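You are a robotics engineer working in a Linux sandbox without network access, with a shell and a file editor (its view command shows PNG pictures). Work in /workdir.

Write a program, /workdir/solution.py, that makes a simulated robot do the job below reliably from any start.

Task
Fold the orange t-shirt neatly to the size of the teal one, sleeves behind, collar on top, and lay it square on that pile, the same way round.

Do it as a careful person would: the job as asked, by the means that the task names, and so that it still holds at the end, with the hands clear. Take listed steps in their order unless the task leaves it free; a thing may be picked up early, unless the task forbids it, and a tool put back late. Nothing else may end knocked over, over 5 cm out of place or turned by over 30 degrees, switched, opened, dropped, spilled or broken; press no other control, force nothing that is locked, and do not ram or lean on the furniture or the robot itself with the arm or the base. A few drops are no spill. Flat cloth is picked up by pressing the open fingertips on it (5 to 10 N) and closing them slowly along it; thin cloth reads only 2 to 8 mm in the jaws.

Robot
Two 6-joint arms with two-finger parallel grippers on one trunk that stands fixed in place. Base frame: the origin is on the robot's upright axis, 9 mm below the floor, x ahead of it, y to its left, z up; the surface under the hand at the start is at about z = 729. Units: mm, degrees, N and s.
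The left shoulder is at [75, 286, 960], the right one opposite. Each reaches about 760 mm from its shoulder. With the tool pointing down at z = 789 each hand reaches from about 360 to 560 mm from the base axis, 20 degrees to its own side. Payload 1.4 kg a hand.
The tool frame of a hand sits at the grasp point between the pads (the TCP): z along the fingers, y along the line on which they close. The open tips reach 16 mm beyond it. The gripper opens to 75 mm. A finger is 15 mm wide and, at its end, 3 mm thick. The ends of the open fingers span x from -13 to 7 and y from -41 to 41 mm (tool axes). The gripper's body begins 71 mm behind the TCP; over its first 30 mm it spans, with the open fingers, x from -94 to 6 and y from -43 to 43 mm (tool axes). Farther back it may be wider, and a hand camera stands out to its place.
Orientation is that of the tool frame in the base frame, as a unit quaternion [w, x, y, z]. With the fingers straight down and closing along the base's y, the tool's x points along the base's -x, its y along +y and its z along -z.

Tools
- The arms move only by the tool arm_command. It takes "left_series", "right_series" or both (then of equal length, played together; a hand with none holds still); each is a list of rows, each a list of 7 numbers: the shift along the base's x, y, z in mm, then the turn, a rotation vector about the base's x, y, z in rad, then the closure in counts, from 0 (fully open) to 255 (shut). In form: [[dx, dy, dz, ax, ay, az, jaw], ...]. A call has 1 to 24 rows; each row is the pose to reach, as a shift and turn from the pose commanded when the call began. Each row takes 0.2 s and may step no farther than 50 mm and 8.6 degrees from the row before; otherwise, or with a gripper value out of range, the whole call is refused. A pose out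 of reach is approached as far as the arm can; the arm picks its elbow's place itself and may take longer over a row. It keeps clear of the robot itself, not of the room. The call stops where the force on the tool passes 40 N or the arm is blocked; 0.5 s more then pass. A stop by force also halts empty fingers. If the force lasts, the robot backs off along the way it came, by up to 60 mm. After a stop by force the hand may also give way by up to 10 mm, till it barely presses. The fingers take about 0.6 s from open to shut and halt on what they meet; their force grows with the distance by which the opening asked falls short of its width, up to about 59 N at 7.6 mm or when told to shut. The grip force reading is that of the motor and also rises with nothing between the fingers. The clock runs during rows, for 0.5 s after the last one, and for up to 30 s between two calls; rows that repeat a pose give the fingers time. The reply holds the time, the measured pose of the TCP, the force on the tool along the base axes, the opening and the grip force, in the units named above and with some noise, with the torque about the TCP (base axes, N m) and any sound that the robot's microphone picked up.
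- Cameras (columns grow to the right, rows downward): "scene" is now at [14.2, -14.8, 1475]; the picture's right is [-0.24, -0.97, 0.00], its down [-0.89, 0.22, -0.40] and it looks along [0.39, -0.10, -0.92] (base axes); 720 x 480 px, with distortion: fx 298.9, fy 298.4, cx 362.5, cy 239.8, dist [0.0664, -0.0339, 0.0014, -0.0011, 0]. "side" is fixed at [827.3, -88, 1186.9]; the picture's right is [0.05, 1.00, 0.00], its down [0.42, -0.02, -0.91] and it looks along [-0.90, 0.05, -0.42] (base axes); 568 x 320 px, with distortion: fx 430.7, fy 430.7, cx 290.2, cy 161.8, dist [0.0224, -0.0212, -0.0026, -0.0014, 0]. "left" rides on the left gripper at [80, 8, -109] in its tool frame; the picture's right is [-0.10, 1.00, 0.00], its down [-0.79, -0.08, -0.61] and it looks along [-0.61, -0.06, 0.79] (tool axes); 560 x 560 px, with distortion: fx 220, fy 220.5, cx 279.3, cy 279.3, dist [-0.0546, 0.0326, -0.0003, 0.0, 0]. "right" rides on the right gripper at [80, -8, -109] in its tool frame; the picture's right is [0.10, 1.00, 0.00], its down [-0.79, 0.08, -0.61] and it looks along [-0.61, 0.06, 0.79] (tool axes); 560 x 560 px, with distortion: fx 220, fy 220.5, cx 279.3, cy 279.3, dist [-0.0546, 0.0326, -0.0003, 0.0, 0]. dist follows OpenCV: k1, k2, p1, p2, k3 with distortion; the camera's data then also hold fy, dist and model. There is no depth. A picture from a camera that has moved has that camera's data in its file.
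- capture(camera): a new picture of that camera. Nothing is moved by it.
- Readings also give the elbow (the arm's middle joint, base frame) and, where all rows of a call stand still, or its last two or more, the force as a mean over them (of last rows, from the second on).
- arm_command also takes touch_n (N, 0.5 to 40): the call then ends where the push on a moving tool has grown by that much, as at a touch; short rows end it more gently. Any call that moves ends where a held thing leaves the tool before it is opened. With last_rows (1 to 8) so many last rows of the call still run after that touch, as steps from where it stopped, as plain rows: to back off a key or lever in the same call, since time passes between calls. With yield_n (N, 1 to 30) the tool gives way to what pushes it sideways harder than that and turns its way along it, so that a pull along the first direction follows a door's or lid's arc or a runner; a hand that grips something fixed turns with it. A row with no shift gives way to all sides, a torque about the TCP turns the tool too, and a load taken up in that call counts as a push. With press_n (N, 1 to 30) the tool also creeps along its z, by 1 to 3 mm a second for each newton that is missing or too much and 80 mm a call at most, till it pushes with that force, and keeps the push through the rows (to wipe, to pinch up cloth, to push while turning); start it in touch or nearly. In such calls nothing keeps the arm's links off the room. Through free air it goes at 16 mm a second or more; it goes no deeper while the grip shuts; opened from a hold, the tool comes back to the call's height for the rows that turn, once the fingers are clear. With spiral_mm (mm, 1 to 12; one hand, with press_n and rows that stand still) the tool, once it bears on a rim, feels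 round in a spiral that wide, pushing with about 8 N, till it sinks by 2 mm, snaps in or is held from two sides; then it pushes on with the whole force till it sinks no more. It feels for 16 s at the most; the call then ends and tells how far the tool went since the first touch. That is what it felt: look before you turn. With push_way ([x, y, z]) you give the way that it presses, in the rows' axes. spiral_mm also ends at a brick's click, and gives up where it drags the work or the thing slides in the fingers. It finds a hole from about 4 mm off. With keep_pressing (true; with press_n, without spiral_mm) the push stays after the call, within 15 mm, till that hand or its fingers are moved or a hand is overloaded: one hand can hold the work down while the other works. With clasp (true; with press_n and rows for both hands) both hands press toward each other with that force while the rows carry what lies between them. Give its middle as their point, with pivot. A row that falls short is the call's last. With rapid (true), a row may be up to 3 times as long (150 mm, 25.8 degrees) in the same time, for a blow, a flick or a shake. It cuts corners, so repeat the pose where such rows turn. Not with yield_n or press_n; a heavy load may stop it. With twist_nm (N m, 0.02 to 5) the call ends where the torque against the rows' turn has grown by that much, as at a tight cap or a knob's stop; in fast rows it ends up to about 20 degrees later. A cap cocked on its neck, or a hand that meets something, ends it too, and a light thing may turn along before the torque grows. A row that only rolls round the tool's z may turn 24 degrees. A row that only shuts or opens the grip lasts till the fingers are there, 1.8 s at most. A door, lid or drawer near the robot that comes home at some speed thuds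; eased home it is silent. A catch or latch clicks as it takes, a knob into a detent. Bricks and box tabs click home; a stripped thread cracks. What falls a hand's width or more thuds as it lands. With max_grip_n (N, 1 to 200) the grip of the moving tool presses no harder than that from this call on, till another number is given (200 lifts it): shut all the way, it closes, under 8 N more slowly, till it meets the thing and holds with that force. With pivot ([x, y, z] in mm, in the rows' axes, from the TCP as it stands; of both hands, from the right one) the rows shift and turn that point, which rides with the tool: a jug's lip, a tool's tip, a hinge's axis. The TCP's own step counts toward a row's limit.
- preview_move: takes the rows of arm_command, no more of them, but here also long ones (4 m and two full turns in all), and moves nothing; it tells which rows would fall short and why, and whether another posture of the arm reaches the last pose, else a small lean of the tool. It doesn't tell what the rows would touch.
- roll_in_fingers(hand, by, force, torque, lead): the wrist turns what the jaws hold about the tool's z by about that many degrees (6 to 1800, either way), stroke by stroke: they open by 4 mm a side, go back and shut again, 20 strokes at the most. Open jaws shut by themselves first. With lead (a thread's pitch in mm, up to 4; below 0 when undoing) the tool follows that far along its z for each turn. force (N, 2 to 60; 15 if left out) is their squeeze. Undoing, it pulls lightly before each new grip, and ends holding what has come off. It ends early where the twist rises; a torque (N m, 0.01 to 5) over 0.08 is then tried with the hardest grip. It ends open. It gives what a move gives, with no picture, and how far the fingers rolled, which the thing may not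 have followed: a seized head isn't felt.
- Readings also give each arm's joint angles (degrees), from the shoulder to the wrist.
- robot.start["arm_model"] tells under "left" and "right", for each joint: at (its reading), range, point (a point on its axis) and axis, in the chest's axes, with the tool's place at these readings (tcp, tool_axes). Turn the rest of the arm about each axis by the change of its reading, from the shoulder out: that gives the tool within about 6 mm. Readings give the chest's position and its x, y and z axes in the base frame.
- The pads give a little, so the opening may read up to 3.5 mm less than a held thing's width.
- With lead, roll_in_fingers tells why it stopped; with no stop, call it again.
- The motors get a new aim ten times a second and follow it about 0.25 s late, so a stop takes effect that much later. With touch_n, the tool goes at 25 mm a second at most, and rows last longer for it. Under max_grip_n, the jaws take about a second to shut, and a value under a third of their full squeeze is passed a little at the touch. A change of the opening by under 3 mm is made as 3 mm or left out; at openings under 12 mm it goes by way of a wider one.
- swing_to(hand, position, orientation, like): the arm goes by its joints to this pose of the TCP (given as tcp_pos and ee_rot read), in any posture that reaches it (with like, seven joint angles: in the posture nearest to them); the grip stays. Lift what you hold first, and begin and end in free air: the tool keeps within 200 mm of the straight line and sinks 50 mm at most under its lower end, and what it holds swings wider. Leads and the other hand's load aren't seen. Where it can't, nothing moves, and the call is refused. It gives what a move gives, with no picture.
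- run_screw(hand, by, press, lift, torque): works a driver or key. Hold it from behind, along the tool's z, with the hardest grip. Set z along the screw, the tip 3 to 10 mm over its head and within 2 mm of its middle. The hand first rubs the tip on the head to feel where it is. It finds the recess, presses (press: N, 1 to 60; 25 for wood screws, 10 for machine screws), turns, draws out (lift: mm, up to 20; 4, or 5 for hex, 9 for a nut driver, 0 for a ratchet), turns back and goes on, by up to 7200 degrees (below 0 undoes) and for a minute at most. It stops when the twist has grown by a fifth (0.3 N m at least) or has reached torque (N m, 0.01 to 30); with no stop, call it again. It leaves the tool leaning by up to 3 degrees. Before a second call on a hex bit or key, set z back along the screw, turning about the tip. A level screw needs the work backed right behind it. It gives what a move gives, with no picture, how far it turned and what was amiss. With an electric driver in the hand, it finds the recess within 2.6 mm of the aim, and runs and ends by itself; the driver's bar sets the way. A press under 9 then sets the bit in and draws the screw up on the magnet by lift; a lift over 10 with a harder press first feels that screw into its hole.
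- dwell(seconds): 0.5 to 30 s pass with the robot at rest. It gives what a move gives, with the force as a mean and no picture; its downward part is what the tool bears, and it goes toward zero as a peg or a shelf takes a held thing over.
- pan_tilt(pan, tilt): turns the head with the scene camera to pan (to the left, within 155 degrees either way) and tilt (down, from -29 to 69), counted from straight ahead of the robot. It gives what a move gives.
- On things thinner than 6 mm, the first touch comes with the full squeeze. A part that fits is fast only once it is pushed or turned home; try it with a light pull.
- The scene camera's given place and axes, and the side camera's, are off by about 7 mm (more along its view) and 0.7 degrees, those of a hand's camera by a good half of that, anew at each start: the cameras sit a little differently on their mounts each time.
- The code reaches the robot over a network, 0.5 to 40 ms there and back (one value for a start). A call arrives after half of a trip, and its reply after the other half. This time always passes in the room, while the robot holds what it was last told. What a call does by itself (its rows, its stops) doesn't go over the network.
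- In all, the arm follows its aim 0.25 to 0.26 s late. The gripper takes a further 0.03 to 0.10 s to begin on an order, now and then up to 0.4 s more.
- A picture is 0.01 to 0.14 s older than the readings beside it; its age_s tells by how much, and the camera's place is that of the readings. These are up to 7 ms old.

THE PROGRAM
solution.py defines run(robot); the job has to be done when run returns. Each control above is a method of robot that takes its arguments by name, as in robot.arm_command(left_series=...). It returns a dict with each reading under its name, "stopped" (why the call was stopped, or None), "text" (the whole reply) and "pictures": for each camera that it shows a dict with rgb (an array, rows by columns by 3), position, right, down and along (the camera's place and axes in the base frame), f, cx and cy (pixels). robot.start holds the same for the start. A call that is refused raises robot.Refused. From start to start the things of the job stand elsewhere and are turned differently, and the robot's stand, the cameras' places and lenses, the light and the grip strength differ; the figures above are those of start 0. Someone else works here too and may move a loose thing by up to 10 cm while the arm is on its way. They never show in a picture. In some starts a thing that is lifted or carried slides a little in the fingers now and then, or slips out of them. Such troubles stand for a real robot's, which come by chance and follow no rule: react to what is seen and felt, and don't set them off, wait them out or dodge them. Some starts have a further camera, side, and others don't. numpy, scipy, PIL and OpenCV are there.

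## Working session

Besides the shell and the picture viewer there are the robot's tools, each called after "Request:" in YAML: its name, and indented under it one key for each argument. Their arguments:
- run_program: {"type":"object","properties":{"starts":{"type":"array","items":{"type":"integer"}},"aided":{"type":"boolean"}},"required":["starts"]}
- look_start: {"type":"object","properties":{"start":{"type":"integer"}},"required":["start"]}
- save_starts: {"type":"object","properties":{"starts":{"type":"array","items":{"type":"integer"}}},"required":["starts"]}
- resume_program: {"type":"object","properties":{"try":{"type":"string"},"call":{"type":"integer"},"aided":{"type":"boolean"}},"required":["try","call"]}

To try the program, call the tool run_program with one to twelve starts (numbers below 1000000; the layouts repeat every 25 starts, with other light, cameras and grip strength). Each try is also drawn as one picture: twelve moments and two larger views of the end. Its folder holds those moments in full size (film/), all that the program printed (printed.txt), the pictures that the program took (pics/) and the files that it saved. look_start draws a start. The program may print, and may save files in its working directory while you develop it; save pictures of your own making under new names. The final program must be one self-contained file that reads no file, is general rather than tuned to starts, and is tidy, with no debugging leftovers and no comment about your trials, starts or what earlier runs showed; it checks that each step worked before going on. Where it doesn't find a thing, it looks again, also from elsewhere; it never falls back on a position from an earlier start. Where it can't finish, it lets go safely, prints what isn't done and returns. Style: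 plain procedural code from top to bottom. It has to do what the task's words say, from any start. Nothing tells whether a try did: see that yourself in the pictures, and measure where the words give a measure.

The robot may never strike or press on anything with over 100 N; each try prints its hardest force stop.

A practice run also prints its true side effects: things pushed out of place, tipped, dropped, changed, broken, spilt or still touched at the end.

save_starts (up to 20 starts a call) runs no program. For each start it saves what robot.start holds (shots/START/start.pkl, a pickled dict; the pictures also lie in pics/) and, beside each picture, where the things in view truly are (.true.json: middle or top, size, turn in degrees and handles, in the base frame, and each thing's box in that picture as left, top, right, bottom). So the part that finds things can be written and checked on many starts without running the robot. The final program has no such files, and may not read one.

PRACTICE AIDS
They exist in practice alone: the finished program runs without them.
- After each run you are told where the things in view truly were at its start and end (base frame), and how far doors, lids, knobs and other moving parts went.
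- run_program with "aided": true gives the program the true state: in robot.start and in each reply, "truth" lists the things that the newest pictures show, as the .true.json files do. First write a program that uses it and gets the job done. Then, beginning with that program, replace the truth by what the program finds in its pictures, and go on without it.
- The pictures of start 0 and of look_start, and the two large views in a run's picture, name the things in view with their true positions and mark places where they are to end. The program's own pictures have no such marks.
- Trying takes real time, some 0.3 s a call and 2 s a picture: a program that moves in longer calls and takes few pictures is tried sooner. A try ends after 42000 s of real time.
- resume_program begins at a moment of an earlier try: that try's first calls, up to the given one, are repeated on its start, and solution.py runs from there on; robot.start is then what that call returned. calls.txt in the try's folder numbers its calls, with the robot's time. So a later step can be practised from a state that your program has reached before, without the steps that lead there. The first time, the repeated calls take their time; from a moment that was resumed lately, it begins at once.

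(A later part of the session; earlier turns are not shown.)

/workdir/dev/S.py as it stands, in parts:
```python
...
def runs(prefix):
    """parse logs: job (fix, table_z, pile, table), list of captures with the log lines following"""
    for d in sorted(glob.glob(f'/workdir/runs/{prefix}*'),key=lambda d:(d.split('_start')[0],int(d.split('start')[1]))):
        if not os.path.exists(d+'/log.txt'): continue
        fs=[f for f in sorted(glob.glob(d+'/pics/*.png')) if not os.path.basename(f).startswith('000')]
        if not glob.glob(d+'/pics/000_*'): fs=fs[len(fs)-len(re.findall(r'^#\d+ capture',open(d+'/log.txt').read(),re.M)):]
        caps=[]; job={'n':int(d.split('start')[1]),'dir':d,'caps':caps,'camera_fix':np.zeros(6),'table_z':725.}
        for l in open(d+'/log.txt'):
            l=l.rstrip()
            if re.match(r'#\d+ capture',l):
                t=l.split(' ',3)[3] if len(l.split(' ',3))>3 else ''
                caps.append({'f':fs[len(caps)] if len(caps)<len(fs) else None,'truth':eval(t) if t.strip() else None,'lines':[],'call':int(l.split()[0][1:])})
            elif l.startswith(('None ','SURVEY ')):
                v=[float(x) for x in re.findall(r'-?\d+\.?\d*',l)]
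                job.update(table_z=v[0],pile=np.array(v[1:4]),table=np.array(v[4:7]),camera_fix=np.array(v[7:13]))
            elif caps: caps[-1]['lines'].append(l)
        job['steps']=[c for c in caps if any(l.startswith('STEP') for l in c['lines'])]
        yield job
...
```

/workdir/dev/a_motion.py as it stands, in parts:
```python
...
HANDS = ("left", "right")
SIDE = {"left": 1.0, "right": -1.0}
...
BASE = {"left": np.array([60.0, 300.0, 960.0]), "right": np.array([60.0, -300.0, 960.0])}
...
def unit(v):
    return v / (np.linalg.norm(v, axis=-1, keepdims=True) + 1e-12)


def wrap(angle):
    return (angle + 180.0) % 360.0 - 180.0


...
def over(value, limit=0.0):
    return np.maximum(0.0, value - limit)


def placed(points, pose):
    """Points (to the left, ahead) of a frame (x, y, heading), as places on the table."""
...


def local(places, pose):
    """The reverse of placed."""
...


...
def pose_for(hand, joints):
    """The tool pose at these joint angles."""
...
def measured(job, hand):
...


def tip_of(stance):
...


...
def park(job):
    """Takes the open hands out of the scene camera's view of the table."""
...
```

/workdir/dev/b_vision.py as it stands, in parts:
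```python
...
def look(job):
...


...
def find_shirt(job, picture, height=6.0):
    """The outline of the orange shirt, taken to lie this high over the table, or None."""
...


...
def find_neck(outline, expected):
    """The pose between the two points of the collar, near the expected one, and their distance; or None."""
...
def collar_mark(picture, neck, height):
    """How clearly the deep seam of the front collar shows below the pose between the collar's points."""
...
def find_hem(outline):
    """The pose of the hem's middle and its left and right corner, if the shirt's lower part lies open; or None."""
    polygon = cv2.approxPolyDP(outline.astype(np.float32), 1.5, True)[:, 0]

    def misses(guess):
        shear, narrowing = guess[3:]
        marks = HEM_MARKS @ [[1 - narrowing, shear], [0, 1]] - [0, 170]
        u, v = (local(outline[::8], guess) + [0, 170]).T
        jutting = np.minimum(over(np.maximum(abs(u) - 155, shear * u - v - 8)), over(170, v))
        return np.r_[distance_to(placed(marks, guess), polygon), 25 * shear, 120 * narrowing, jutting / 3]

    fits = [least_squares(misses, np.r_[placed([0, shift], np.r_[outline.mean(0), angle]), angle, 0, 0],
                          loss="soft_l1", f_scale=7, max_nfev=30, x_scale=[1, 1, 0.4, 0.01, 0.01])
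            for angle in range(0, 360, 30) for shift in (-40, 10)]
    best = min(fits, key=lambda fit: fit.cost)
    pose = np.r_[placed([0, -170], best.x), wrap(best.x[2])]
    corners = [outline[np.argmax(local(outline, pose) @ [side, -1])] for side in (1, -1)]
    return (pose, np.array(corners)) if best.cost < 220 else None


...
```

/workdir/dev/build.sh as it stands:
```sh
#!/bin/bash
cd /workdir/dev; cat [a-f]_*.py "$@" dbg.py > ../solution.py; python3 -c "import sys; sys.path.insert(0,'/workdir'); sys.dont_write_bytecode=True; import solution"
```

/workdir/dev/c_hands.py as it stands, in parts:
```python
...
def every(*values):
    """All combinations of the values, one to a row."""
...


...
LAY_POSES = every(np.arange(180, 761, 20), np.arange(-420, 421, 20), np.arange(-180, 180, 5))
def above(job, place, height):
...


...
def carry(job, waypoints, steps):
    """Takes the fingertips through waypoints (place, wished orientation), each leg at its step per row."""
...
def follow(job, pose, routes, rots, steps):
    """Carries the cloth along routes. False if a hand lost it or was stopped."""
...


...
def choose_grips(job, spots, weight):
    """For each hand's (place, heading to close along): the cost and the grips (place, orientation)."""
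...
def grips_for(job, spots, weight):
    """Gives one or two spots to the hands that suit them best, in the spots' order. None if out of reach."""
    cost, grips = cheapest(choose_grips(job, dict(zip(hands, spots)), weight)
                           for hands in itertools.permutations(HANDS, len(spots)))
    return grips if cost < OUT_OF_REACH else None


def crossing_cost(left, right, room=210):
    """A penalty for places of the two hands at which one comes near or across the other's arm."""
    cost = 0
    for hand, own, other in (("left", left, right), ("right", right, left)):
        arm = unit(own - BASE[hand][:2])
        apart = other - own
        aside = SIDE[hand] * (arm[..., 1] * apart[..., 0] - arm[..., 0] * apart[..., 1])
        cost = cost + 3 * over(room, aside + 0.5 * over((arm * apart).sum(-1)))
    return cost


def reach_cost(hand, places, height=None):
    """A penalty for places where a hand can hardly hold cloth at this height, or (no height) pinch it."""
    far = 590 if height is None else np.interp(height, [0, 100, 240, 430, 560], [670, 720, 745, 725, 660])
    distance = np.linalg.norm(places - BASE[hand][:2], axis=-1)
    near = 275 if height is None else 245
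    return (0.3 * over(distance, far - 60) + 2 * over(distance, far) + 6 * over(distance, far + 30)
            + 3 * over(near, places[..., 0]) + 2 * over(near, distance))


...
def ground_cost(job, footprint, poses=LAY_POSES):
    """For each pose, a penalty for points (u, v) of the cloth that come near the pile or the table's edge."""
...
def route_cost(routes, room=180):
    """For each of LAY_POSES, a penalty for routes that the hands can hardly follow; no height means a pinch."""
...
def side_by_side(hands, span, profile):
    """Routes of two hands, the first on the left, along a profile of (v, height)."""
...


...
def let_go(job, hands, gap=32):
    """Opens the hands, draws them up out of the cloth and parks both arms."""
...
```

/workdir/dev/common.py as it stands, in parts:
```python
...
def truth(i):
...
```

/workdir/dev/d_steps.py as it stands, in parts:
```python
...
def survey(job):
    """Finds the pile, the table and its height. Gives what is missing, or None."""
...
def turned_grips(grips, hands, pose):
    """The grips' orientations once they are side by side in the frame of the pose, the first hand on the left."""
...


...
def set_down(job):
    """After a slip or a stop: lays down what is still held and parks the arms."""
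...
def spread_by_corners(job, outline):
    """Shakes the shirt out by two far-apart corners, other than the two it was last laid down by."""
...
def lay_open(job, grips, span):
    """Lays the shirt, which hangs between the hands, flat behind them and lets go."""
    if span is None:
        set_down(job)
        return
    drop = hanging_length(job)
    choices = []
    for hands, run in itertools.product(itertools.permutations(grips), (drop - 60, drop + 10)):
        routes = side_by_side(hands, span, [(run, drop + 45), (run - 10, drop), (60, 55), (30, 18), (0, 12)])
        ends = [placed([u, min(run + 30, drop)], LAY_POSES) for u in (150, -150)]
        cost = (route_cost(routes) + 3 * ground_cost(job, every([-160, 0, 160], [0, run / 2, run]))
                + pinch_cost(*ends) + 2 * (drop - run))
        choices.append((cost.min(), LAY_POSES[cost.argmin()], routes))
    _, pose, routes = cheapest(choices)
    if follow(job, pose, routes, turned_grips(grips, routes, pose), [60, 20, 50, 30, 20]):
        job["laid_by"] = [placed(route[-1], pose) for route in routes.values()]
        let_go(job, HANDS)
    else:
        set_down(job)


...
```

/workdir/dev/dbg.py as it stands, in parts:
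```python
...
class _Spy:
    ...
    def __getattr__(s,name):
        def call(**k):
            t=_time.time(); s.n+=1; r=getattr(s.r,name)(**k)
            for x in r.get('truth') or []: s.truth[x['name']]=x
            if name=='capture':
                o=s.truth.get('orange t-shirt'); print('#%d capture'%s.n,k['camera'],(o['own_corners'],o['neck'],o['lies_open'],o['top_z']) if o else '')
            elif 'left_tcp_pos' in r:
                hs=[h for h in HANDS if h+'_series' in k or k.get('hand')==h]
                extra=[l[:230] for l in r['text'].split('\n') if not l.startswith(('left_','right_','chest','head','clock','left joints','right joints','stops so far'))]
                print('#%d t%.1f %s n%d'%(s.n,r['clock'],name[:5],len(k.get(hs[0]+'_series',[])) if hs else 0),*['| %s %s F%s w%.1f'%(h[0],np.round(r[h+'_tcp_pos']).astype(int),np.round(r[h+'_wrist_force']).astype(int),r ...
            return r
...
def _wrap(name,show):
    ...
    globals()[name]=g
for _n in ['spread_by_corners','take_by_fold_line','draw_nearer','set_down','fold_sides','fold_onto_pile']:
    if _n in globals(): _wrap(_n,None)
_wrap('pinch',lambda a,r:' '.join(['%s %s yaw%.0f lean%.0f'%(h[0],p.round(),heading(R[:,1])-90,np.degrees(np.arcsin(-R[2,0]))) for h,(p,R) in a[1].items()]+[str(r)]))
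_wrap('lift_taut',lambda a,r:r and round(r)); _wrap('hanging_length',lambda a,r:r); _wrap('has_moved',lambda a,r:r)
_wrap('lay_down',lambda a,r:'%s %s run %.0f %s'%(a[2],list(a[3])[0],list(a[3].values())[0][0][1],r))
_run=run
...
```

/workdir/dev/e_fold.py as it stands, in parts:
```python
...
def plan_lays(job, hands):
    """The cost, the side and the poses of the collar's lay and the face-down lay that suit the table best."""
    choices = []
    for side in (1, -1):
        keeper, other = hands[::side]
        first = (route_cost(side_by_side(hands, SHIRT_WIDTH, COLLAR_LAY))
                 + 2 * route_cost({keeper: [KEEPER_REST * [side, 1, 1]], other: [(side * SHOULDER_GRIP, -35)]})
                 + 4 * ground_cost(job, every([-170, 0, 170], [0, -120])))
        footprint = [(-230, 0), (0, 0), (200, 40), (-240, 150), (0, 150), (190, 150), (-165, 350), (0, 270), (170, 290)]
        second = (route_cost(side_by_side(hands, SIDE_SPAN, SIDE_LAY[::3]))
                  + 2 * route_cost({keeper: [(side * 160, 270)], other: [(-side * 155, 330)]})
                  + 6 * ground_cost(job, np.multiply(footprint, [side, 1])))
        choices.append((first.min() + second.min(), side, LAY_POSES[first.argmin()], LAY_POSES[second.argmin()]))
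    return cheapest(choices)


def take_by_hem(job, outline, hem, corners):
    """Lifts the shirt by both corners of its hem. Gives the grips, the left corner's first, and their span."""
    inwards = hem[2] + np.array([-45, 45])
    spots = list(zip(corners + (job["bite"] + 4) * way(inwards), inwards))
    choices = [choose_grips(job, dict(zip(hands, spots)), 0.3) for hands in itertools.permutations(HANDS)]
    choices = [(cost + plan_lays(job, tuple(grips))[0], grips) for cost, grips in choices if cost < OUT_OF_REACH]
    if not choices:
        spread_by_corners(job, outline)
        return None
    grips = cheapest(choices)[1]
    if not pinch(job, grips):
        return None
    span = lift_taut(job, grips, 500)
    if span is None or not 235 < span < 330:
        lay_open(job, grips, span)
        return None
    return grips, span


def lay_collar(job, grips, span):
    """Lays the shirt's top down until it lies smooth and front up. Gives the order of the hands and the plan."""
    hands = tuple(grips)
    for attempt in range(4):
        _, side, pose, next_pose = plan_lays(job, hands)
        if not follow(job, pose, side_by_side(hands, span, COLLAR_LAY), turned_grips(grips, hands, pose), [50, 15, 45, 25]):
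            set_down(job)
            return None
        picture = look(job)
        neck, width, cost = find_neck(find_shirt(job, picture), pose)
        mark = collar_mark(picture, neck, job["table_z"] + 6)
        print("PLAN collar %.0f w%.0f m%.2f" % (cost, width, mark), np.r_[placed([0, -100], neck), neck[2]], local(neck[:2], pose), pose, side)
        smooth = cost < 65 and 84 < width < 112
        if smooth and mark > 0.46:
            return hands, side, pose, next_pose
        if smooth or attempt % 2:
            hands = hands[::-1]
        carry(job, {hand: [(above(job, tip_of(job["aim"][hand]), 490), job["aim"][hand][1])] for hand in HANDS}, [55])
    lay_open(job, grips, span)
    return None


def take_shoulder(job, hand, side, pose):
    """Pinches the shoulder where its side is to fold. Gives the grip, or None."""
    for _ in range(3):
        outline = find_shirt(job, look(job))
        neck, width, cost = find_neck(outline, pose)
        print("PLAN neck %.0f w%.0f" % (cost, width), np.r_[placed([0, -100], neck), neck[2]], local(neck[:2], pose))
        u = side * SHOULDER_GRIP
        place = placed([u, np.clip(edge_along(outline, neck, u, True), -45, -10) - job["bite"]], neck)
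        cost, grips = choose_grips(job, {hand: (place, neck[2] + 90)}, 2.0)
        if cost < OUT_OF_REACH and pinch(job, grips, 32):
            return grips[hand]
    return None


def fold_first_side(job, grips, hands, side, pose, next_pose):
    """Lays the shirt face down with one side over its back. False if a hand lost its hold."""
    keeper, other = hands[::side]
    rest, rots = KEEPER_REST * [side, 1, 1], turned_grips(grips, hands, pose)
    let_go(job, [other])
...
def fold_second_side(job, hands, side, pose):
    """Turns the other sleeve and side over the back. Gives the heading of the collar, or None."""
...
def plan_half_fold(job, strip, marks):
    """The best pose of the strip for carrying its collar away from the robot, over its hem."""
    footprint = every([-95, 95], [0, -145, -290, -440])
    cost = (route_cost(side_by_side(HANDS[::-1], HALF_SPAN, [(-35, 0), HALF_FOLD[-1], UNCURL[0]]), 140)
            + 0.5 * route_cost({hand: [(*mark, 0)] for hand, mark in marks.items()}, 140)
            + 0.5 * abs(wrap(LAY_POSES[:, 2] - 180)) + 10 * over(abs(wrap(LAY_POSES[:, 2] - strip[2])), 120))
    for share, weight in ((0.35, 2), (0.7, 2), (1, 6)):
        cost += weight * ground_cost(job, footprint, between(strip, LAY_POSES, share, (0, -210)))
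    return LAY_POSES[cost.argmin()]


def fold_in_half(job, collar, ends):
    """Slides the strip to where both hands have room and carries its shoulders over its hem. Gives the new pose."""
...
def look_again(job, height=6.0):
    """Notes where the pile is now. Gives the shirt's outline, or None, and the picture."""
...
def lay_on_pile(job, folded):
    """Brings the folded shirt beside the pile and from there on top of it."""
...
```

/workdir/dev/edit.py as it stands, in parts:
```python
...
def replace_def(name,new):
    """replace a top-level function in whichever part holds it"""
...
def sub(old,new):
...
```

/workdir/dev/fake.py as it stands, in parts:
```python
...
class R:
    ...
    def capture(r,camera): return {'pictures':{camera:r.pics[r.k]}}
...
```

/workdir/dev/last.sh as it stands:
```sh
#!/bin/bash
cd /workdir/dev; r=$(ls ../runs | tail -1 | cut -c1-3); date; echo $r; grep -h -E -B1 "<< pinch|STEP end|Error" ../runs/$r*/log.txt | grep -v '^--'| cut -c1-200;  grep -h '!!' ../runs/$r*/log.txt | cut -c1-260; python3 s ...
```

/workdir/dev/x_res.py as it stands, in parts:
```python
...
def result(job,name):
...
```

View /workdir/tmp/m.png

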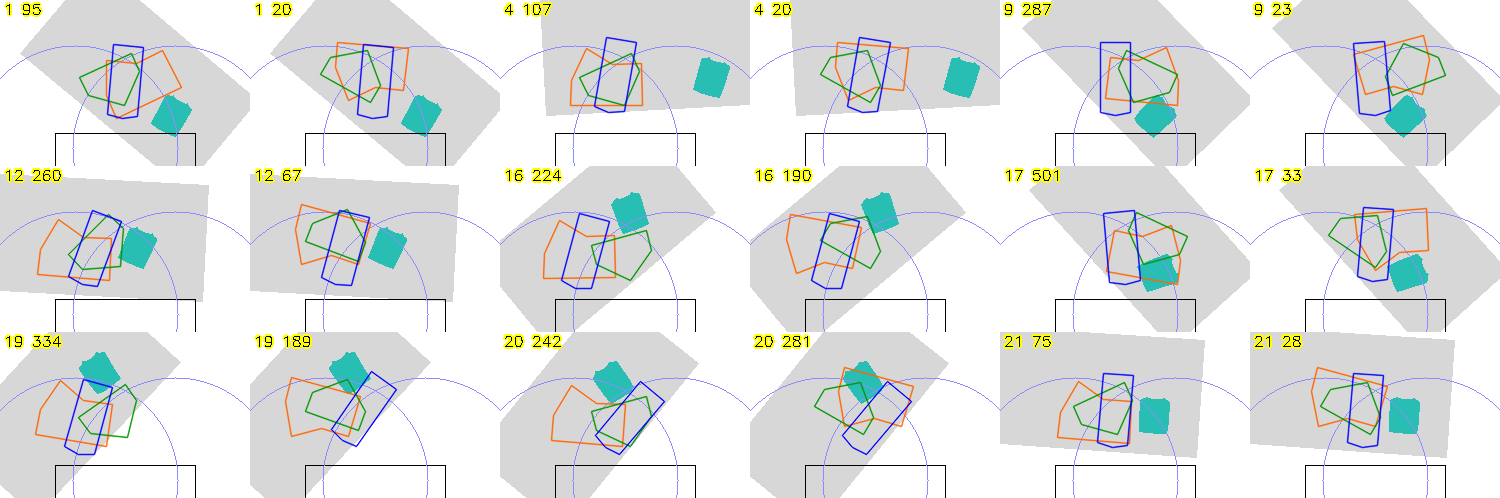

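```bash
cd /workdir/dev && python3 - <<'E'
from edit import *
sub('''        footprint = [(-230, 0), (0, 0), (200, 40), (-240, 150), (0, 150), (190, 150), (-165, 350), (0, 270), (170, 290)]
''','''        footprint = np.r_[every([-225, -120, -15, 90, 190], [5, 100, 190, 280]), [(-165, 350), (-90, 320)]]
''')
sub('np.multiply(footprint, [side, 1])','footprint * [side, 1]')
sub('every([-170, 0, 170], [0, -120])','every([-170, -60, 60, 170], [0, -120])')
sub('every([-160, 0, 160], [0, run / 2, run])','every([-160, -55, 55, 160], np.linspace(0, run, 4))')
sub('every([-95, 95], [0, -145, -290, -440])','every([-95, 0, 95], np.linspace(0, -440, 5))')
sub('''    near = 275 if height is None else 245
''','''    near = 275 if height is None else np.interp(height, [100, 400], [245, 210])
''')
replace_def('lay_collar','''
def lay_collar(job, grips, span):
    """Lays the shirt's top down until it lies smooth and front up. Gives the order of the hands and the plan."""
    hands = tuple(grips)
    for attempt in range(4):
        cost, side, pose, next_pose = job["plans"][hands]
        if not follow(job, pose, side_by_side(hands, span, COLLAR_LAY), turned_grips(grips, hands, pose), [50, 15, 45, 25]):
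            set_down(job)
            return None
        picture = look(job)
        neck, width, misfit = find_neck(find_shirt(job, picture), pose)
        mark = collar_mark(picture, neck, job["table_z"] + 6)
        print("PLAN collar %.0f w%.0f m%.2f" % (misfit, width, mark), np.r_[placed([0, -100], neck), neck[2]], local(neck[:2], pose), pose, side)
        smooth = misfit < 65 and 84 < width < 112
        front = smooth and mark > 0.46
        if front and cost < job["plans"][hands[::-1]][0] + 150:
            return hands, side, pose, next_pose
        carry(job, {hand: [(above(job, tip_of(job["aim"][hand]), 490), job["aim"][hand][1])] for hand in HANDS}, [55])
        if front:
            change_hands(job, grips, span, hands)
            return None
        if smooth or attempt % 2:
            hands = hands[::-1]
    lay_open(job, grips, span)
    return None


def change_hands(job, grips, span, hands):
    """Lays the shirt down sideways, so that each hand can take the hem's corner that the other has held."""
    routes = side_by_side(hands, span, [(280, 483), (270, 438), (190, 200), (60, 55), (30, 18), (0, 12)])
    cost = (route_cost(routes, 140) + 5 * route_cost(side_by_side(hands[::-1], span, [(0,)]), 150)
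            + 3 * ground_cost(job, every([-160, -55, 55, 160], [0, 100, 200])))
    pose = LAY_POSES[cost.argmin()]
    print("change", cost.min(), pose)
    if follow(job, pose, routes, turned_grips(grips, hands, pose), [50, 20, 50, 50, 30, 20]):
        job["hem"] = pose
        let_go(job, HANDS)
    else:
        set_down(job)
''')
sub('''def take_by_hem(job, outline, hem, corners):''','''def take_by_hem(job, outline, hem):''')
sub('''    inwards = hem[2] + np.array([-45, 45])
''','''    job["plans"] = {hands: plan_lays(job, hands) for hands in itertools.permutations(HANDS)}
    corners = np.array([outline[np.argmax(local(outline, hem) @ [side, -1])] for side in (1, -1)])
    inwards = hem[2] + np.array([-45, 45])
''')
sub('cost + plan_lays(job, tuple(grips))[0]','cost + 2 * job["plans"][tuple(grips)][0]')
sub('''    pose = np.r_[placed([0, -170], best.x), wrap(best.x[2])]
    corners = [outline[np.argmax(local(outline, pose) @ [side, -1])] for side in (1, -1)]
    return (pose, np.array(corners)) if best.cost < 220 else None''','''    return np.r_[placed([0, -170], best.x), wrap(best.x[2])] if best.cost < 220 else None''')
sub("The pose of the hem's middle and its left and right corner, if","The pose of the hem's middle, if")
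E
cat > x_head.py <<'E'

def begin(robot):
    job = {"robot": robot, "reply": robot.start, "adrift": set(), "camera_fix": np.zeros(6), "head": None,
           "table_z": 729.0, "laid_by": [], "bite": 12.0, "pile": None, "hem": None}
    job["aim"] = {hand: (*measured(job, hand), 75) for hand in HANDS}
    park(job)
    print(survey(job), job["table_z"], job["pile"], job["table"], job["camera_fix"])
    job['rng']=np.random.default_rng(int(job['table_z']*1000))
    return job

def snap(job,*cams):
    for c in cams:
        try: job['robot'].capture(camera=c)
        except job['robot'].Refused: pass
E
cat > x_full.py <<'E'

def once(job):
    for _ in range(6):
        outline, picture = look_again(job); print('STEP')
        hem, job["hem"] = find_hem(outline) if job["hem"] is None else job["hem"], None
        if hem is None:
            spread_by_corners(job, outline); continue
        hold = take_by_hem(job, outline, hem)
        plan = hold and lay_collar(job, *hold)
        if not plan or not fold_first_side(job, hold[0], *plan): continue
        hands, side, _, pose = plan
        collar = fold_second_side(job, hands, side, pose)
        if collar is None: return
        folded = fold_in_half(job, collar, hands[::-side])
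        if folded is not None and lay_on_pile(job, folded): result(job,'T')
        return

def run(robot): once(begin(robot))
E
python3 - <<'E'
s=open('dbg.py').read()
s=s.replace("['spread_by_corners','take_by_fold_line','draw_nearer','set_down','fold_sides','fold_onto_pile']","['spread_by_corners','take_by_hem','draw_nearer','set_down','lay_open','change_hands','fold_first_side','fold_second_side','fold_in_half','slide','draw_onto_pile']")
s=s.replace("; _wrap('has_moved',lambda a,r:r)","")
s='\n'.join(l for l in s.split('\n') if not l.startswith("_wrap('lay_down'"))
s=s.replace("            for x in r.get('truth') or []: s.truth[x['name']]=x","""            for x in r.get('truth') or []:
                o=s.truth.get(x['name']); s.truth[x['name']]=x
                if o and 'folded' in x['name'] and np.linalg.norm(np.subtract(o['centre'],x['centre']))>3: print('PILE MOVED',x['name'],o['centre'],x['centre'],o['yaw'],x['yaw'])""")
open('dbg.py','w').write(s)
E
python3 p1.py "[9,12,16,17,19,20]" | cut -c1-160 | sed -n '3p;10p;13p;17,22p;26p'; ./build.sh x_head.py x_res.py x_full.py; python3 - <<'E'
import sys; sys.argv=['x']
exec(open('/workdir/dev/S.py').read())
L=pickle.load(open('layouts.pkl','rb'))
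for n in (2,6,9,10,11,12,17,16,19,20):
  for hands in (HANDS,HANDS[::-1])[n in (16,19,20):][:1]:
    span=285; job=L[n]
    routes = side_by_side(hands, span, [(280, 483), (270, 438), (190, 200), (60, 55), (30, 18), (0, 12)])
    c=np.array([route_cost(routes, 140) , 5 * route_cost(side_by_side(hands[::-1], span, [(0,)]), 150), 3 * ground_cost(job, every([-160, -55, 55, 160], [0, 100, 200]))])
    k=c.sum(0).argmin(); pose=LAY_POSES[k]; job['aim']={h:(*pose_for(h,[SIDE[h]*62,0,100,70,0,0]),30) for h in HANDS}
    print(n,pose,c[:,k],[choose_grips(job,{h:(placed([s*span/2,0],pose),pose[2]-s*45) for h,s in zip(H,(1,-1))},0.3)[0].round() for H in (hands,hands[::-1])])
E
```

```text
 2 |  417 -1 [540. 140.  30.] [300. 120.  -5.] H [280.  80. 170.] |   38  1 [420. 180. 150.] [720.  80. 175.] H [260.  80. 170.]
 9 |  482 -1 [520.  40.  15.] [340. -60.  10.] H [240.  60. 165.] |   15  1 [420. 140. 145.] [ 680.  -20. -170.] H [240.  60. 165.]
12 |  252 -1 [540. 240.  40.] [280. 320. -15.] H [240. 260. 160.] |   25  1 [440. 260. 160.] [660. 240. 170.] H [240. 240. 165.]
16 |  166 -1 [500.  20.  15.] [280. 200. -10.] H [200. 260. 170.] |   72  1 [420. 180. 150.] [640. 280. 175.] H [220. 300. 165.]
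17 |  817  1 [ 600. -220.  -25.] [320. 160. -25.] H [ 260.   20. -175.] |   70  1 [440. 140. 145.] [ 700.  -20. -165.] H [280.  40. 175.]
18 |   50 -1 [540. 140.  30.] [280. 160. -10.] H [260. 100. 170.] |    5  1 [420. 180. 150.] [660. 120. 170.] H [240. 100. 170.]
19 |  337 -1 [540. 140.  35.] [280. 320. -15.] H [300. 200. 145.] |  350  1 [440. 240. 160.] [600. 300. 175.] H [280. 200. 145.]
20 |  239 -1 [500.  60.  20.] [260. 280. -10.] H [260. 140. 135.] |  499  1 [380. 240. 155.] [620. 320. 175.] H [260. 140. 135.]
21 |   66 -1 [540. 180.  35.] [280. 180.  -5.] H [280. 120. 170.] |    7  1 [420. 180. 150.] [660. 140. 170.] H [260. 120. 170.]
1.3468031883239746
2 [420. -20.  90.] [3742.1 4470.9   62.1] [np.float64(16.0), np.float64(45.0)]
6 [420. -20.  90.] [3742.1 4470.9  170.5] [np.float64(16.0), np.float64(45.0)]
9 [420. -20.  90.] [3742.1 4470.9  136.4] [np.float64(16.0), np.float64(44.0)]
10 [420.   0. -90.] [3633.4 4597.9  103.2] [np.float64(16.0), np.float64(40.0)]
11 [420.  20. -90.] [3742.1 4470.9   92. ] [np.float64(16.0), np.float64(44.0)]
12 [420.   0.  90.] [3633.4 4597.9  206.8] [np.float64(16.0), np.float64(40.0)]
17 [420. -20.  90.] [3742.1 4470.9  184.4] [np.float64(16.0), np.float64(44.0)]
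16 [ 460.   40. -160.] [  344.8 10382.7   113.8] [np.float64(4.0), np.float64(373.0)]
19 [ 480.  160. -105.] [2595.5 8048.7  307.2] [np.float64(2970.0), np.float64(44.0)]
20 [ 460.   40. -160.] [  344.8 10382.7   191. ] [np.float64(4.0), np.float64(370.0)]
```

```bash
cd /workdir/dev && python3 - <<'E'
from edit import *
replace_def('crossing_cost','''
def crossing_cost(left, right, room=190):
    """A penalty for places of the two hands at which one comes near or across the other's arm."""
    cost = 0
    for hand, own, other in (("left", left, right), ("right", right, left)):
        arm = unit(own - BASE[hand][:2])
        apart = other - own
        aside = SIDE[hand] * (arm[..., 1] * apart[..., 0] - arm[..., 0] * apart[..., 1])
        cost = cost + 3 * over(room, np.where((arm * apart).sum(-1) > 0, np.linalg.norm(apart, axis=-1), aside))
    return cost
''')
sub('[(0,)]), 150)','[(0,)]), 135)')
sub('route_cost(routes, 140)','route_cost(routes, 135)')
sub('UNCURL[0]]), 140)','UNCURL[0]]), 120)')
E
python3 p1.py "[9,12,16,17,19,20]" | cut -c1-160 | sed -n '1p;3p;10p;13p;17,22p'; ./build.sh x_head.py x_res.py x_full.py; python3 - <<'E'
import sys; sys.argv=['x']
exec(open('/workdir/dev/S.py').read())
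L=pickle.load(open('layouts.pkl','rb'))
for n in (2,10,12,17,16,19,20):
  for hands in (HANDS,HANDS[::-1])[n in (16,19,20):][:1]:
    span=285; job=L[n]
    routes = side_by_side(hands, span, [(280, 483), (270, 438), (190, 200), (60, 55), (30, 18), (0, 12)])
    c=np.array([route_cost(routes, 135) , 5 * route_cost(side_by_side(hands[::-1], span, [(0,)]), 135), 3 * ground_cost(job, every([-160, -55, 55, 160], [0, 100, 200]))])
    k=c.sum(0).argmin(); pose=LAY_POSES[k]; job['aim']={h:(*pose_for(h,[SIDE[h]*62,0,100,70,0,0]),30) for h in HANDS}
    print(n,pose,c[:,k],[choose_grips(job,{h:(placed([s*span/2,0],pose),pose[2]-s*45) for h,s in zip(H,(1,-1))},0.3)[0].round() for H in (hands,hands[::-1])])
E
```

```text
 0 |    9  1 [ 560. -160.    0.] [280.  60. -10.] H [ 220.  -40. -180.] |    0  1 [320. -40. 145.] [ 660.    0. -180.] H [ 220.   40. -180.]
 2 |  328  1 [ 620. -240.  -10.] [340. 220. -30.] H [260.  60. 175.] |   32 -1 [ 360.  -40. -125.] [700. 120. 170.] H [240. 100. 165.]
 9 |  427 -1 [540.  60. -10.] [340. -60.  10.] H [240.  60. 165.] |   13  1 [400.  80. 160.] [ 680.  -20. -170.] H [240.  60. 165.]
12 |  169 -1 [580. 260.  15.] [280. 320. -15.] H [240. 280. 160.] |   25  1 [280. 200. 160.] [660. 240. 170.] H [240. 280. 160.]
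16 |   54 -1 [540. 120.  -5.] [280. 200. -10.] H [240. 380. 150.] |   72  1 [380.  80. 165.] [640. 280. 175.] H [240. 380. 150.]
17 |  668  1 [ 580. -140.    0.] [320. 160. -25.] H [ 240.   40. -180.] |   66  1 [420. 120. 145.] [ 700.  -20. -165.] H [240.  60. 170.]
18 |   26 -1 [560. 160.   0.] [280. 160. -10.] H [260. 180. 155.] |    5  1 [300.   0. 150.] [660. 120. 170.] H [ 220.   40. -180.]
19 |  315 -1 [540. 140.  35.] [280. 360. -20.] H [260. 300. 135.] |  350  1 [440. 240. 160.] [600. 300. 175.] H [260. 300. 135.]
20 |  198 -1 [520.  80.   0.] [260. 280. -10.] H [260. 180. 130.] |  499  1 [360. 120. 170.] [620. 320. 175.] H [260. 180. 130.]
21 |   39 -1 [560. 160.   0.] [280. 180.  -5.] H [300. 280. 150.] |    7  1 [280. 160. 175.] [660. 140. 170.] H [260. 120. 170.]
2 [420. -40.  95.] [213.7 198.   52.1] [np.float64(16.0), np.float64(47.0)]
10 [420.  40. -95.] [213.7 198.  176.4] [np.float64(16.0), np.float64(47.0)]
12 [420. -20.  95.] [354.4  88.  260.2] [np.float64(16.0), np.float64(46.0)]
17 [420. -40.  95.] [213.7 198.  161.9] [np.float64(14.0), np.float64(47.0)]
16 [420. -40.  90.] [751.1 114.1 175. ] [np.float64(48.0), np.float64(11.0)]
19 [420. -40.  90.] [751.1 114.1 377.7] [np.float64(47.0), np.float64(11.0)]
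20 [420. -80.  85.] [752.   73.  291.1] [np.float64(55.0), np.float64(8.0)]
```

Request:
run_program:
  starts: [0,3,4,7,22,14,1,9,12,17,20,21]
  aided: true

```text
start 0: the program ran to its end; ended at 343 s after 160 calls; force stops 0; side effects: none; picture: runs/034_start0/film.png
truly, at the start (base frame, mm): orange t-shirt middle [343.0, -12.0, 759.0], its own corners (two of the hem, then the upper outer ends) [[311.0, -31.0, 731.0], [359.0, -30.0, 731.0], [416.0, -67.0, 730.0], [294.0, 70.0, 730.0]], the middle of its top edge [391.0, 31.0, 730.0], 20% lying open; folded teal t-shirt middle [385.0, -482.0, 760.0], turned -90.0 degrees; folded blue t-shirt middle [383.0, -479.0, 739.0], turned -93.0 degrees
truly, at the end (base frame, mm): orange t-shirt middle [541.0, 9.0, 737.0], its own corners (two of the hem, then the upper outer ends) [[672.0, -153.0, 737.0], [699.0, 99.0, 747.0], [425.0, 153.0, 748.0], [417.0, -163.0, 730.0]], the middle of its top edge [367.0, 49.0, 732.0], 73% lying open; folded teal t-shirt middle [385.0, -482.0, 760.0], turned -90.0 degrees; folded blue t-shirt middle [383.0, -479.0, 739.0], turned -93.0 degrees

start 3: the program ran to its end; ended at 326 s after 161 calls; force stops 0; side effects: none; picture: runs/034_start3/film.png
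truly, at the start (base frame, mm): orange t-shirt middle [358.0, -102.0, 753.0], its own corners (two of the hem, then the upper outer ends) [[323.0, -113.0, 724.0], [369.0, -123.0, 724.0], [417.0, -171.0, 724.0], [329.0, -11.0, 724.0]], the middle of its top edge [415.0, -70.0, 724.0], 21% lying open; folded teal t-shirt middle [417.0, -384.0, 754.0], turned -63.0 degrees; folded blue t-shirt middle [413.0, -386.0, 733.0], turned -66.0 degrees
truly, at the end (base frame, mm): orange t-shirt middle [391.0, 18.0, 736.0], its own corners (two of the hem, then the upper outer ends) [[350.0, -220.0, 748.0], [368.0, -72.0, 730.0], [414.0, 121.0, 724.0], [453.0, 69.0, 757.0]], the middle of its top edge [430.0, 171.0, 747.0], 33% lying open; folded teal t-shirt middle [417.0, -384.0, 754.0], turned -63.0 degrees; folded blue t-shirt middle [413.0, -386.0, 733.0], turned -66.0 degrees

start 4: the program ran to its end; ended at 266 s after 134 calls; force stops 0; side effects: none; picture: runs/034_start4/film.png
truly, at the start (base frame, mm): orange t-shirt middle [403.0, -93.0, 752.0], its own corners (two of the hem, then the upper outer ends) [[369.0, -105.0, 723.0], [415.0, -114.0, 723.0], [464.0, -161.0, 723.0], [373.0, -3.0, 723.0]], the middle of its top edge [460.0, -60.0, 723.0], 21% lying open
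truly, at the end (base frame, mm): orange t-shirt middle [556.0, 10.0, 727.0], its own corners (two of the hem, then the upper outer ends) [[699.0, 153.0, 731.0], [708.0, -137.0, 733.0], [454.0, -176.0, 760.0], [474.0, 235.0, 732.0]], the middle of its top edge [360.0, 16.0, 723.0], 83% lying open; folded teal t-shirt middle [494.0, -526.0, 753.0], turned -108.0 degrees; folded blue t-shirt middle [492.0, -520.0, 732.0], turned -110.0 degrees

start 7: the program ran to its end; ended at 370 s after 167 calls; force stops 0; side effects: none; picture: runs/034_start7/film.png
truly, at the start (base frame, mm): orange t-shirt middle [420.0, 0.0, 752.0], its own corners (two of the hem, then the upper outer ends) [[386.0, -14.0, 724.0], [433.0, -20.0, 724.0], [484.0, -64.0, 723.0], [384.0, 89.0, 723.0]], the middle of its top edge [474.0, 36.0, 724.0], 21% lying open; folded teal t-shirt middle [418.0, -330.0, 754.0], turned -67.0 degrees; folded blue t-shirt middle [414.0, -331.0, 732.0], turned -69.0 degrees
truly, at the end (base frame, mm): orange t-shirt middle [533.0, -16.0, 727.0], its own corners (two of the hem, then the upper outer ends) [[740.0, 147.0, 738.0], [716.0, -127.0, 735.0], [437.0, -213.0, 733.0], [415.0, 174.0, 723.0]], the middle of its top edge [336.0, -41.0, 725.0], 91% lying open; folded teal t-shirt middle [420.0, -338.0, 754.0], turned -74.0 degrees; folded blue t-shirt middle [415.0, -336.0, 732.0], turned -72.0 degrees

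start 22: the program ran to its end; ended at 386 s after 181 calls; force stops 0; side effects: none; picture: runs/034_start22/film.png
truly, at the start (base frame, mm): orange t-shirt middle [414.0, -101.0, 751.0], its own corners (two of the hem, then the upper outer ends) [[377.0, -99.0, 722.0], [416.0, -125.0, 722.0], [442.0, -188.0, 722.0], [420.0, -6.0, 722.0]], the middle of its top edge [478.0, -93.0, 722.0], 21% lying open; folded teal t-shirt middle [489.0, -416.0, 752.0], turned -63.0 degrees; folded blue t-shirt middle [486.0, -417.0, 731.0], turned -65.0 degrees
truly, at the end (base frame, mm): orange t-shirt middle [525.0, -3.0, 726.0], its own corners (two of the hem, then the upper outer ends) [[681.0, 152.0, 729.0], [668.0, -150.0, 741.0], [397.0, -166.0, 738.0], [432.0, 172.0, 722.0]], the middle of its top edge [329.0, -6.0, 729.0], 84% lying open; folded teal t-shirt middle [489.0, -416.0, 752.0], turned -63.0 degrees; folded blue t-shirt middle [486.0, -417.0, 731.0], turned -65.0 degrees

start 14: the program ran to its end; ended at 378 s after 171 calls; force stops 0; side effects: none; picture: runs/034_start14/film.png
truly, at the start (base frame, mm): orange t-shirt middle [299.0, -94.0, 741.0], its own corners (two of the hem, then the upper outer ends) [[263.0, -103.0, 713.0], [309.0, -116.0, 713.0], [353.0, -168.0, 712.0], [276.0, -1.0, 712.0]], the middle of its top edge [358.0, -67.0, 713.0], 21% lying open; folded teal t-shirt middle [442.0, -596.0, 743.0], turned -65.0 degrees; folded blue t-shirt middle [439.0, -596.0, 721.0], turned -68.0 degrees
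truly, at the end (base frame, mm): orange t-shirt middle [534.0, -16.0, 716.0], its own corners (two of the hem, then the upper outer ends) [[711.0, 132.0, 745.0], [702.0, -152.0, 720.0], [412.0, -181.0, 728.0], [420.0, 211.0, 717.0]], the middle of its top edge [339.0, -30.0, 713.0], 86% lying open; folded teal t-shirt middle [442.0, -596.0, 743.0], turned -65.0 degrees; folded blue t-shirt middle [439.0, -596.0, 721.0], turned -68.0 degrees

start 1: the program ran to its end; ended at 366 s after 169 calls; force stops 0; side effects: none; picture: runs/034_start1/film.png
truly, at the start (base frame, mm): orange t-shirt middle [417.0, 59.0, 755.0], its own corners (two of the hem, then the upper outer ends) [[392.0, 86.0, 727.0], [403.0, 39.0, 727.0], [379.0, -24.0, 726.0], [488.0, 123.0, 726.0]], the middle of its top edge [470.0, 20.0, 727.0], 21% lying open; folded teal t-shirt middle [266.0, -283.0, 757.0], turned -121.0 degrees; folded blue t-shirt middle [271.0, -276.0, 735.0], turned -123.0 degrees
truly, at the end (base frame, mm): orange t-shirt middle [541.0, 20.0, 731.0], its own corners (two of the hem, then the upper outer ends) [[409.0, 207.0, 736.0], [332.0, -70.0, 730.0], [570.0, -236.0, 727.0], [625.0, 185.0, 726.0]], the middle of its top edge [500.0, 6.0, 731.0], 65% lying open; folded teal t-shirt middle [266.0, -283.0, 757.0], turned -121.0 degrees; folded blue t-shirt middle [271.0, -276.0, 735.0], turned -123.0 degrees

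start 9: the program ran to its end; ended at 302 s after 147 calls; force stops 0; side effects: none; picture: runs/034_start9/film.png
truly, at the start (base frame, mm): orange t-shirt middle [504.0, 80.0, 748.0], its own corners (two of the hem, then the upper outer ends) [[478.0, 106.0, 720.0], [489.0, 60.0, 720.0], [466.0, -3.0, 719.0], [573.0, 145.0, 719.0]], the middle of its top edge [557.0, 42.0, 720.0], 21% lying open; folded teal t-shirt middle [261.0, -183.0, 749.0], turned -136.0 degrees; folded blue t-shirt middle [262.0, -180.0, 728.0], turned -138.0 degrees
truly, at the end (base frame, mm): orange t-shirt middle [625.0, 59.0, 725.0], its own corners (two of the hem, then the upper outer ends) [[431.0, 213.0, 720.0], [427.0, -88.0, 720.0], [703.0, -172.0, 730.0], [695.0, 241.0, 753.0]], the middle of its top edge [643.0, 70.0, 724.0], 71% lying open; folded teal t-shirt middle [261.0, -183.0, 749.0], turned -136.0 degrees; folded blue t-shirt middle [262.0, -180.0, 728.0], turned -138.0 degrees

start 12: the program ran to its end; ended at 282 s after 140 calls; force stops 0; side effects: none; picture: runs/034_start12/film.png
truly, at the start (base frame, mm): orange t-shirt middle [381.0, 243.0, 750.0], its own corners (two of the hem, then the upper outer ends) [[348.0, 226.0, 722.0], [395.0, 223.0, 722.0], [450.0, 182.0, 721.0], [339.0, 329.0, 721.0]], the middle of its top edge [433.0, 282.0, 722.0], 20% lying open; folded teal t-shirt middle [473.0, -75.0, 751.0], turned -112.0 degrees; folded blue t-shirt middle [472.0, -69.0, 730.0], turned -115.0 degrees
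truly, at the end (base frame, mm): orange t-shirt middle [549.0, 176.0, 729.0], its own corners (two of the hem, then the upper outer ends) [[426.0, 299.0, 722.0], [657.0, 392.0, 740.0], [440.0, 234.0, 725.0], [453.0, 19.0, 730.0]], the middle of its top edge [545.0, 7.0, 742.0], 51% lying open

start 17: the program ran to its end; ended at 272 s after 139 calls; force stops 0; side effects: none; picture: runs/034_start17/film.png
truly, at the start (base frame, mm): orange t-shirt middle [589.0, 38.0, 744.0], its own corners (two of the hem, then the upper outer ends) [[559.0, 58.0, 716.0], [580.0, 16.0, 716.0], [571.0, -51.0, 715.0], [643.0, 117.0, 715.0]], the middle of its top edge [649.0, 13.0, 716.0], 21% lying open; folded teal t-shirt middle [313.0, -201.0, 745.0], turned -160.0 degrees; folded blue t-shirt middle [318.0, -193.0, 724.0], turned -163.0 degrees
truly, at the end (base frame, mm): orange t-shirt middle [523.0, 34.0, 720.0], its own corners (two of the hem, then the upper outer ends) [[715.0, 143.0, 727.0], [667.0, -137.0, 726.0], [379.0, -97.0, 759.0], [425.0, 208.0, 729.0]], the middle of its top edge [330.0, 73.0, 718.0], 82% lying open; folded teal t-shirt middle [313.0, -201.0, 745.0], turned -160.0 degrees

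start 20: the program ran to its end; ended at 153 s after 89 calls; force stops 0; side effects: guest tee is still touched; picture: runs/034_start20/film.png
truly, at the start (base frame, mm): orange t-shirt middle [311.0, 167.0, 743.0], its own corners (two of the hem, then the upper outer ends) [[299.0, 132.0, 714.0], [335.0, 162.0, 714.0], [403.0, 169.0, 714.0], [222.0, 201.0, 714.0]], the middle of its top edge [322.0, 231.0, 714.0], 21% lying open
truly, at the end (base frame, mm): orange t-shirt middle [419.0, 257.0, 718.0], its own corners (two of the hem, then the upper outer ends) [[505.0, 35.0, 714.0], [378.0, 66.0, 724.0], [442.0, 346.0, 723.0], [616.0, 342.0, 714.0]], the middle of its top edge [407.0, 453.0, 714.0], 72% lying open; folded blue t-shirt middle [660.0, 75.0, 722.0], turned -56.0 degrees; folded teal t-shirt middle [668.0, 70.0, 744.0], turned -52.0 degrees
rn [(*(a+(b-a)*(1-np.cos(t))/2), z0+(z1-z0)*t/np.pi+rise*np.sin(t)**1.6) for t in np.linspace(0,np.pi,n+1)[1:]]
                  ~^~
TypeError: unsupported operand type(s) for -: 'tuple' and 'tuple'

start 21: the program ran to its end; ended at 226 s after 121 calls; force stops 0; side effects: none; picture: runs/034_start21/film.png
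truly, at the start (base frame, mm): orange t-shirt middle [434.0, 268.0, 740.0], its own corners (two of the hem, then the upper outer ends) [[398.0, 275.0, 712.0], [433.0, 244.0, 712.0], [451.0, 179.0, 711.0], [453.0, 362.0, 711.0]], the middle of its top edge [499.0, 268.0, 712.0], 21% lying open; folded teal t-shirt middle [458.0, -170.0, 741.0], turned -94.0 degrees; folded blue t-shirt middle [457.0, -169.0, 720.0], turned -96.0 degrees
truly, at the end (base frame, mm): orange t-shirt middle [596.0, 102.0, 718.0], its own corners (two of the hem, then the upper outer ends) [[703.0, 322.0, 726.0], [575.0, 140.0, 716.0], [638.0, -134.0, 716.0], [424.0, 249.0, 721.0]], the middle of its top edge [452.0, -6.0, 712.0], 66% lying open
```

```bash
cd /workdir/dev; cat > sum.py <<'E'
"""sum.py RUN: one compact line of events per start"""
import sys,glob,re
for d in sorted(glob.glob(f'/workdir/runs/{sys.argv[1]}*'),key=lambda d:int(d.split('start')[1])):
    out=[]; t=''; n=''
    for l in open(d+'/log.txt'):
        l=l.rstrip(); m=re.match(r'#(\d+) t([\d.]+)',l)
        if m: n,t=m.groups()
        if l.startswith('>> '):
            a={'spread_by_corners':'spread','take_by_hem':'HEM','lay_open':'','fold_first_side':'S1@'+n,'fold_second_side':'S2@'+n,'fold_in_half':'H4@'+n,'slide':'sl','draw_onto_pile':'T@'+n}.get(l[3:],l[3:])
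            if a: out.append(a)
        elif l.startswith('<< pinch') and l.endswith('False'): out.append('miss')
        elif l.startswith('<< lift_taut'): out.append(l.split()[-1])
        elif l.startswith('PLAN collar'): out.append('('+l[12:l.index('[')].strip()+')')
        elif l.startswith('PILE MOVED folded teal'): out.append('PM'+n)
        elif l.startswith(('BAD','OK','Not done')): out.append(l[:60])
        elif 'Error' in l or 'Refused' in l: out.append(l[:80])
        elif '!!' in l: out.append('!'+('lean' if 'leant' in l else 'body' if "robot's body" in l else 'reach' if 'out of reach' in l else l[l.index('!!')+3:][:30])+n)
    print(d.split('start')[1],'t'+t,*out)
E
python3 sum.py 034; python3 seq.py 034 "PLAN collar" 8
```

```text
0 t343.2 spread 413 !reach51 HEM 303 (87 w47 m0.20) (81 w54 m0.25) (116 w32 m0.13) !reach71 set_down spread 454 HEM 298 (129 w66 m0.24) (112 w74 m0.28) (114 w119 m0.20) (80 w115 m0.12) HEM spread 416 !reach132 HEM 277 (88 w64 m0.17) (112 w55 m0.18) (118 w15 m0.14) (110 w3 m0.12)
1 t365.9 spread 420 HEM 291 (101 w78 m0.20) (83 w87 m0.20) (63 w71 m0.20) (67 w65 m0.18) HEM 293 (29 w93 m0.26) (143 w-2 m0.09) (24 w97 m0.19) (147 w-3 m0.19) HEM 284 (12 w104 m0.17) (80 w44 m0.26) (17 w106 m0.22) (104 w36 m0.26) HEM 281 (21 w105 m0.19) (112 w51 m0.06) (27 w102 m0.20) (110 w25 m0.07) HEM spread 440
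3 t325.6 spread 433 HEM 287 (81 w90 m0.41) (93 w88 m0.37) (107 w39 m0.14) (101 w21 m0.12) HEM 298 (97 w104 m0.18) (106 w65 m0.21) (97 w78 m0.20) (97 w69 m0.39) HEM spread 460 HEM 311 (86 w11 m0.18) (71 w-1 m0.22) (73 w46 m0.14) (101 w104 m0.18) HEM !stopped in row 5 (right hand):151 None set_down
4 t266.3 spread 248 spread 439 spread 428 spread 490 spread 445 HEM 284 (100 w35 m0.25) (73 w0 m0.23) (79 w78 m0.20) (83 w69 m0.18)
7 t370.4 spread 432 HEM PM56 302 (92 w54 m0.19) (92 w4 m0.17) (110 w46 m0.23) (116 w32 m0.20) HEM 295 (100 w39 m0.32) (69 w55 m0.27) (134 w-1 m0.22) (128 w-2 m0.15) !reach101 HEM spread 446 HEM 295 (112 w74 m0.23) (115 w79 m0.21) (80 w55 m0.19) (89 w93 m0.21) HEM 305 (67 w74 m0.37) (59 w76 m0.40) (111 w59 m0.09) (125 w73 m0.14)
9 t301.6 spread 413 HEM 295 (98 w109 m0.34) (145 w118 m0.28) (60 w71 m0.21) (76 w62 m0.23) HEM spread 460 HEM 289 (100 w1 m0.15) (86 w1 m0.18) (73 w55 m0.15) (88 w34 m0.10) HEM spread 461 spread 447
12 t281.8 spread 417 !reach54 HEM PM60 !reach62 294 !reach65 set_down PM69 spread 514 spread 484 PM100 HEM 291 (86 w57 m0.24) (87 w52 m0.24) (94 w93 m0.20) (145 w138 m0.41) !reach125 HEM spread 448 PM137 !reach138 PM138
14 t377.5 spread 414 HEM 300 (89 w2 m0.14) (80 w1 m0.17) (84 w58 m0.25) (84 w59 m0.17) HEM 304 (45 w91 m0.19) (94 w68 m0.20) (78 w83 m0.17) (50 w85 m0.16) HEM spread 393 HEM 291 (70 w4 m0.20) (60 w45 m0.16) (101 w91 m0.25) (94 w97 m0.25) HEM 311 (46 w93 m0.20) (97 w41 m0.14) (44 w93 m0.20) (78 w64 m0.42)
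17 t271.6 spread miss spread 386 HEM 282 (71 w99 m0.21) (67 w95 m0.20) (99 w31 m0.19) (99 w69 m0.23) HEM spread draw_nearer spread 500 !reach112 HEM 277 (108 w78 m0.16) (92 w95 m0.18) (104 w24 m0.15) (75 w46 m0.17)
20 t152.7 spread 466 PM55 HEM 296 (47 w90 m0.75) S1@67 S2@84 TypeError: unsupported operand type(s) for -: 'tuple' and 'tuple'
21 t226.4 spread miss spread 444 HEM 301 (127 w63 m0.16) (118 w75 m0.31) (96 w39 m0.22) (96 w66 m0.21) HEM miss HEM spread PM102 464 PM108 spread PM117 PM119 miss
22 t386.0 spread 423 HEM 297 (131 w31 m0.17) (120 w100 m0.82) (71 w54 m0.21) (82 w47 m0.23) HEM 302 (48 w82 m0.20) (46 w78 m0.25) (197 w-14 m0.26) (132 w1 m0.19) HEM 290 (21 w96 m0.17) (106 w55 m0.18) (47 w86 m0.19) (104 w72 m0.17) HEM 298 (46 w82 m0.27) (52 w78 m0.23) (105 w90 m0.56) (103 w103 m0.28) HEM 294 (58 w79 m0.21) (53 w74 m0.26) (100 w1 m0.13) (95 w-1 m0.18)
```

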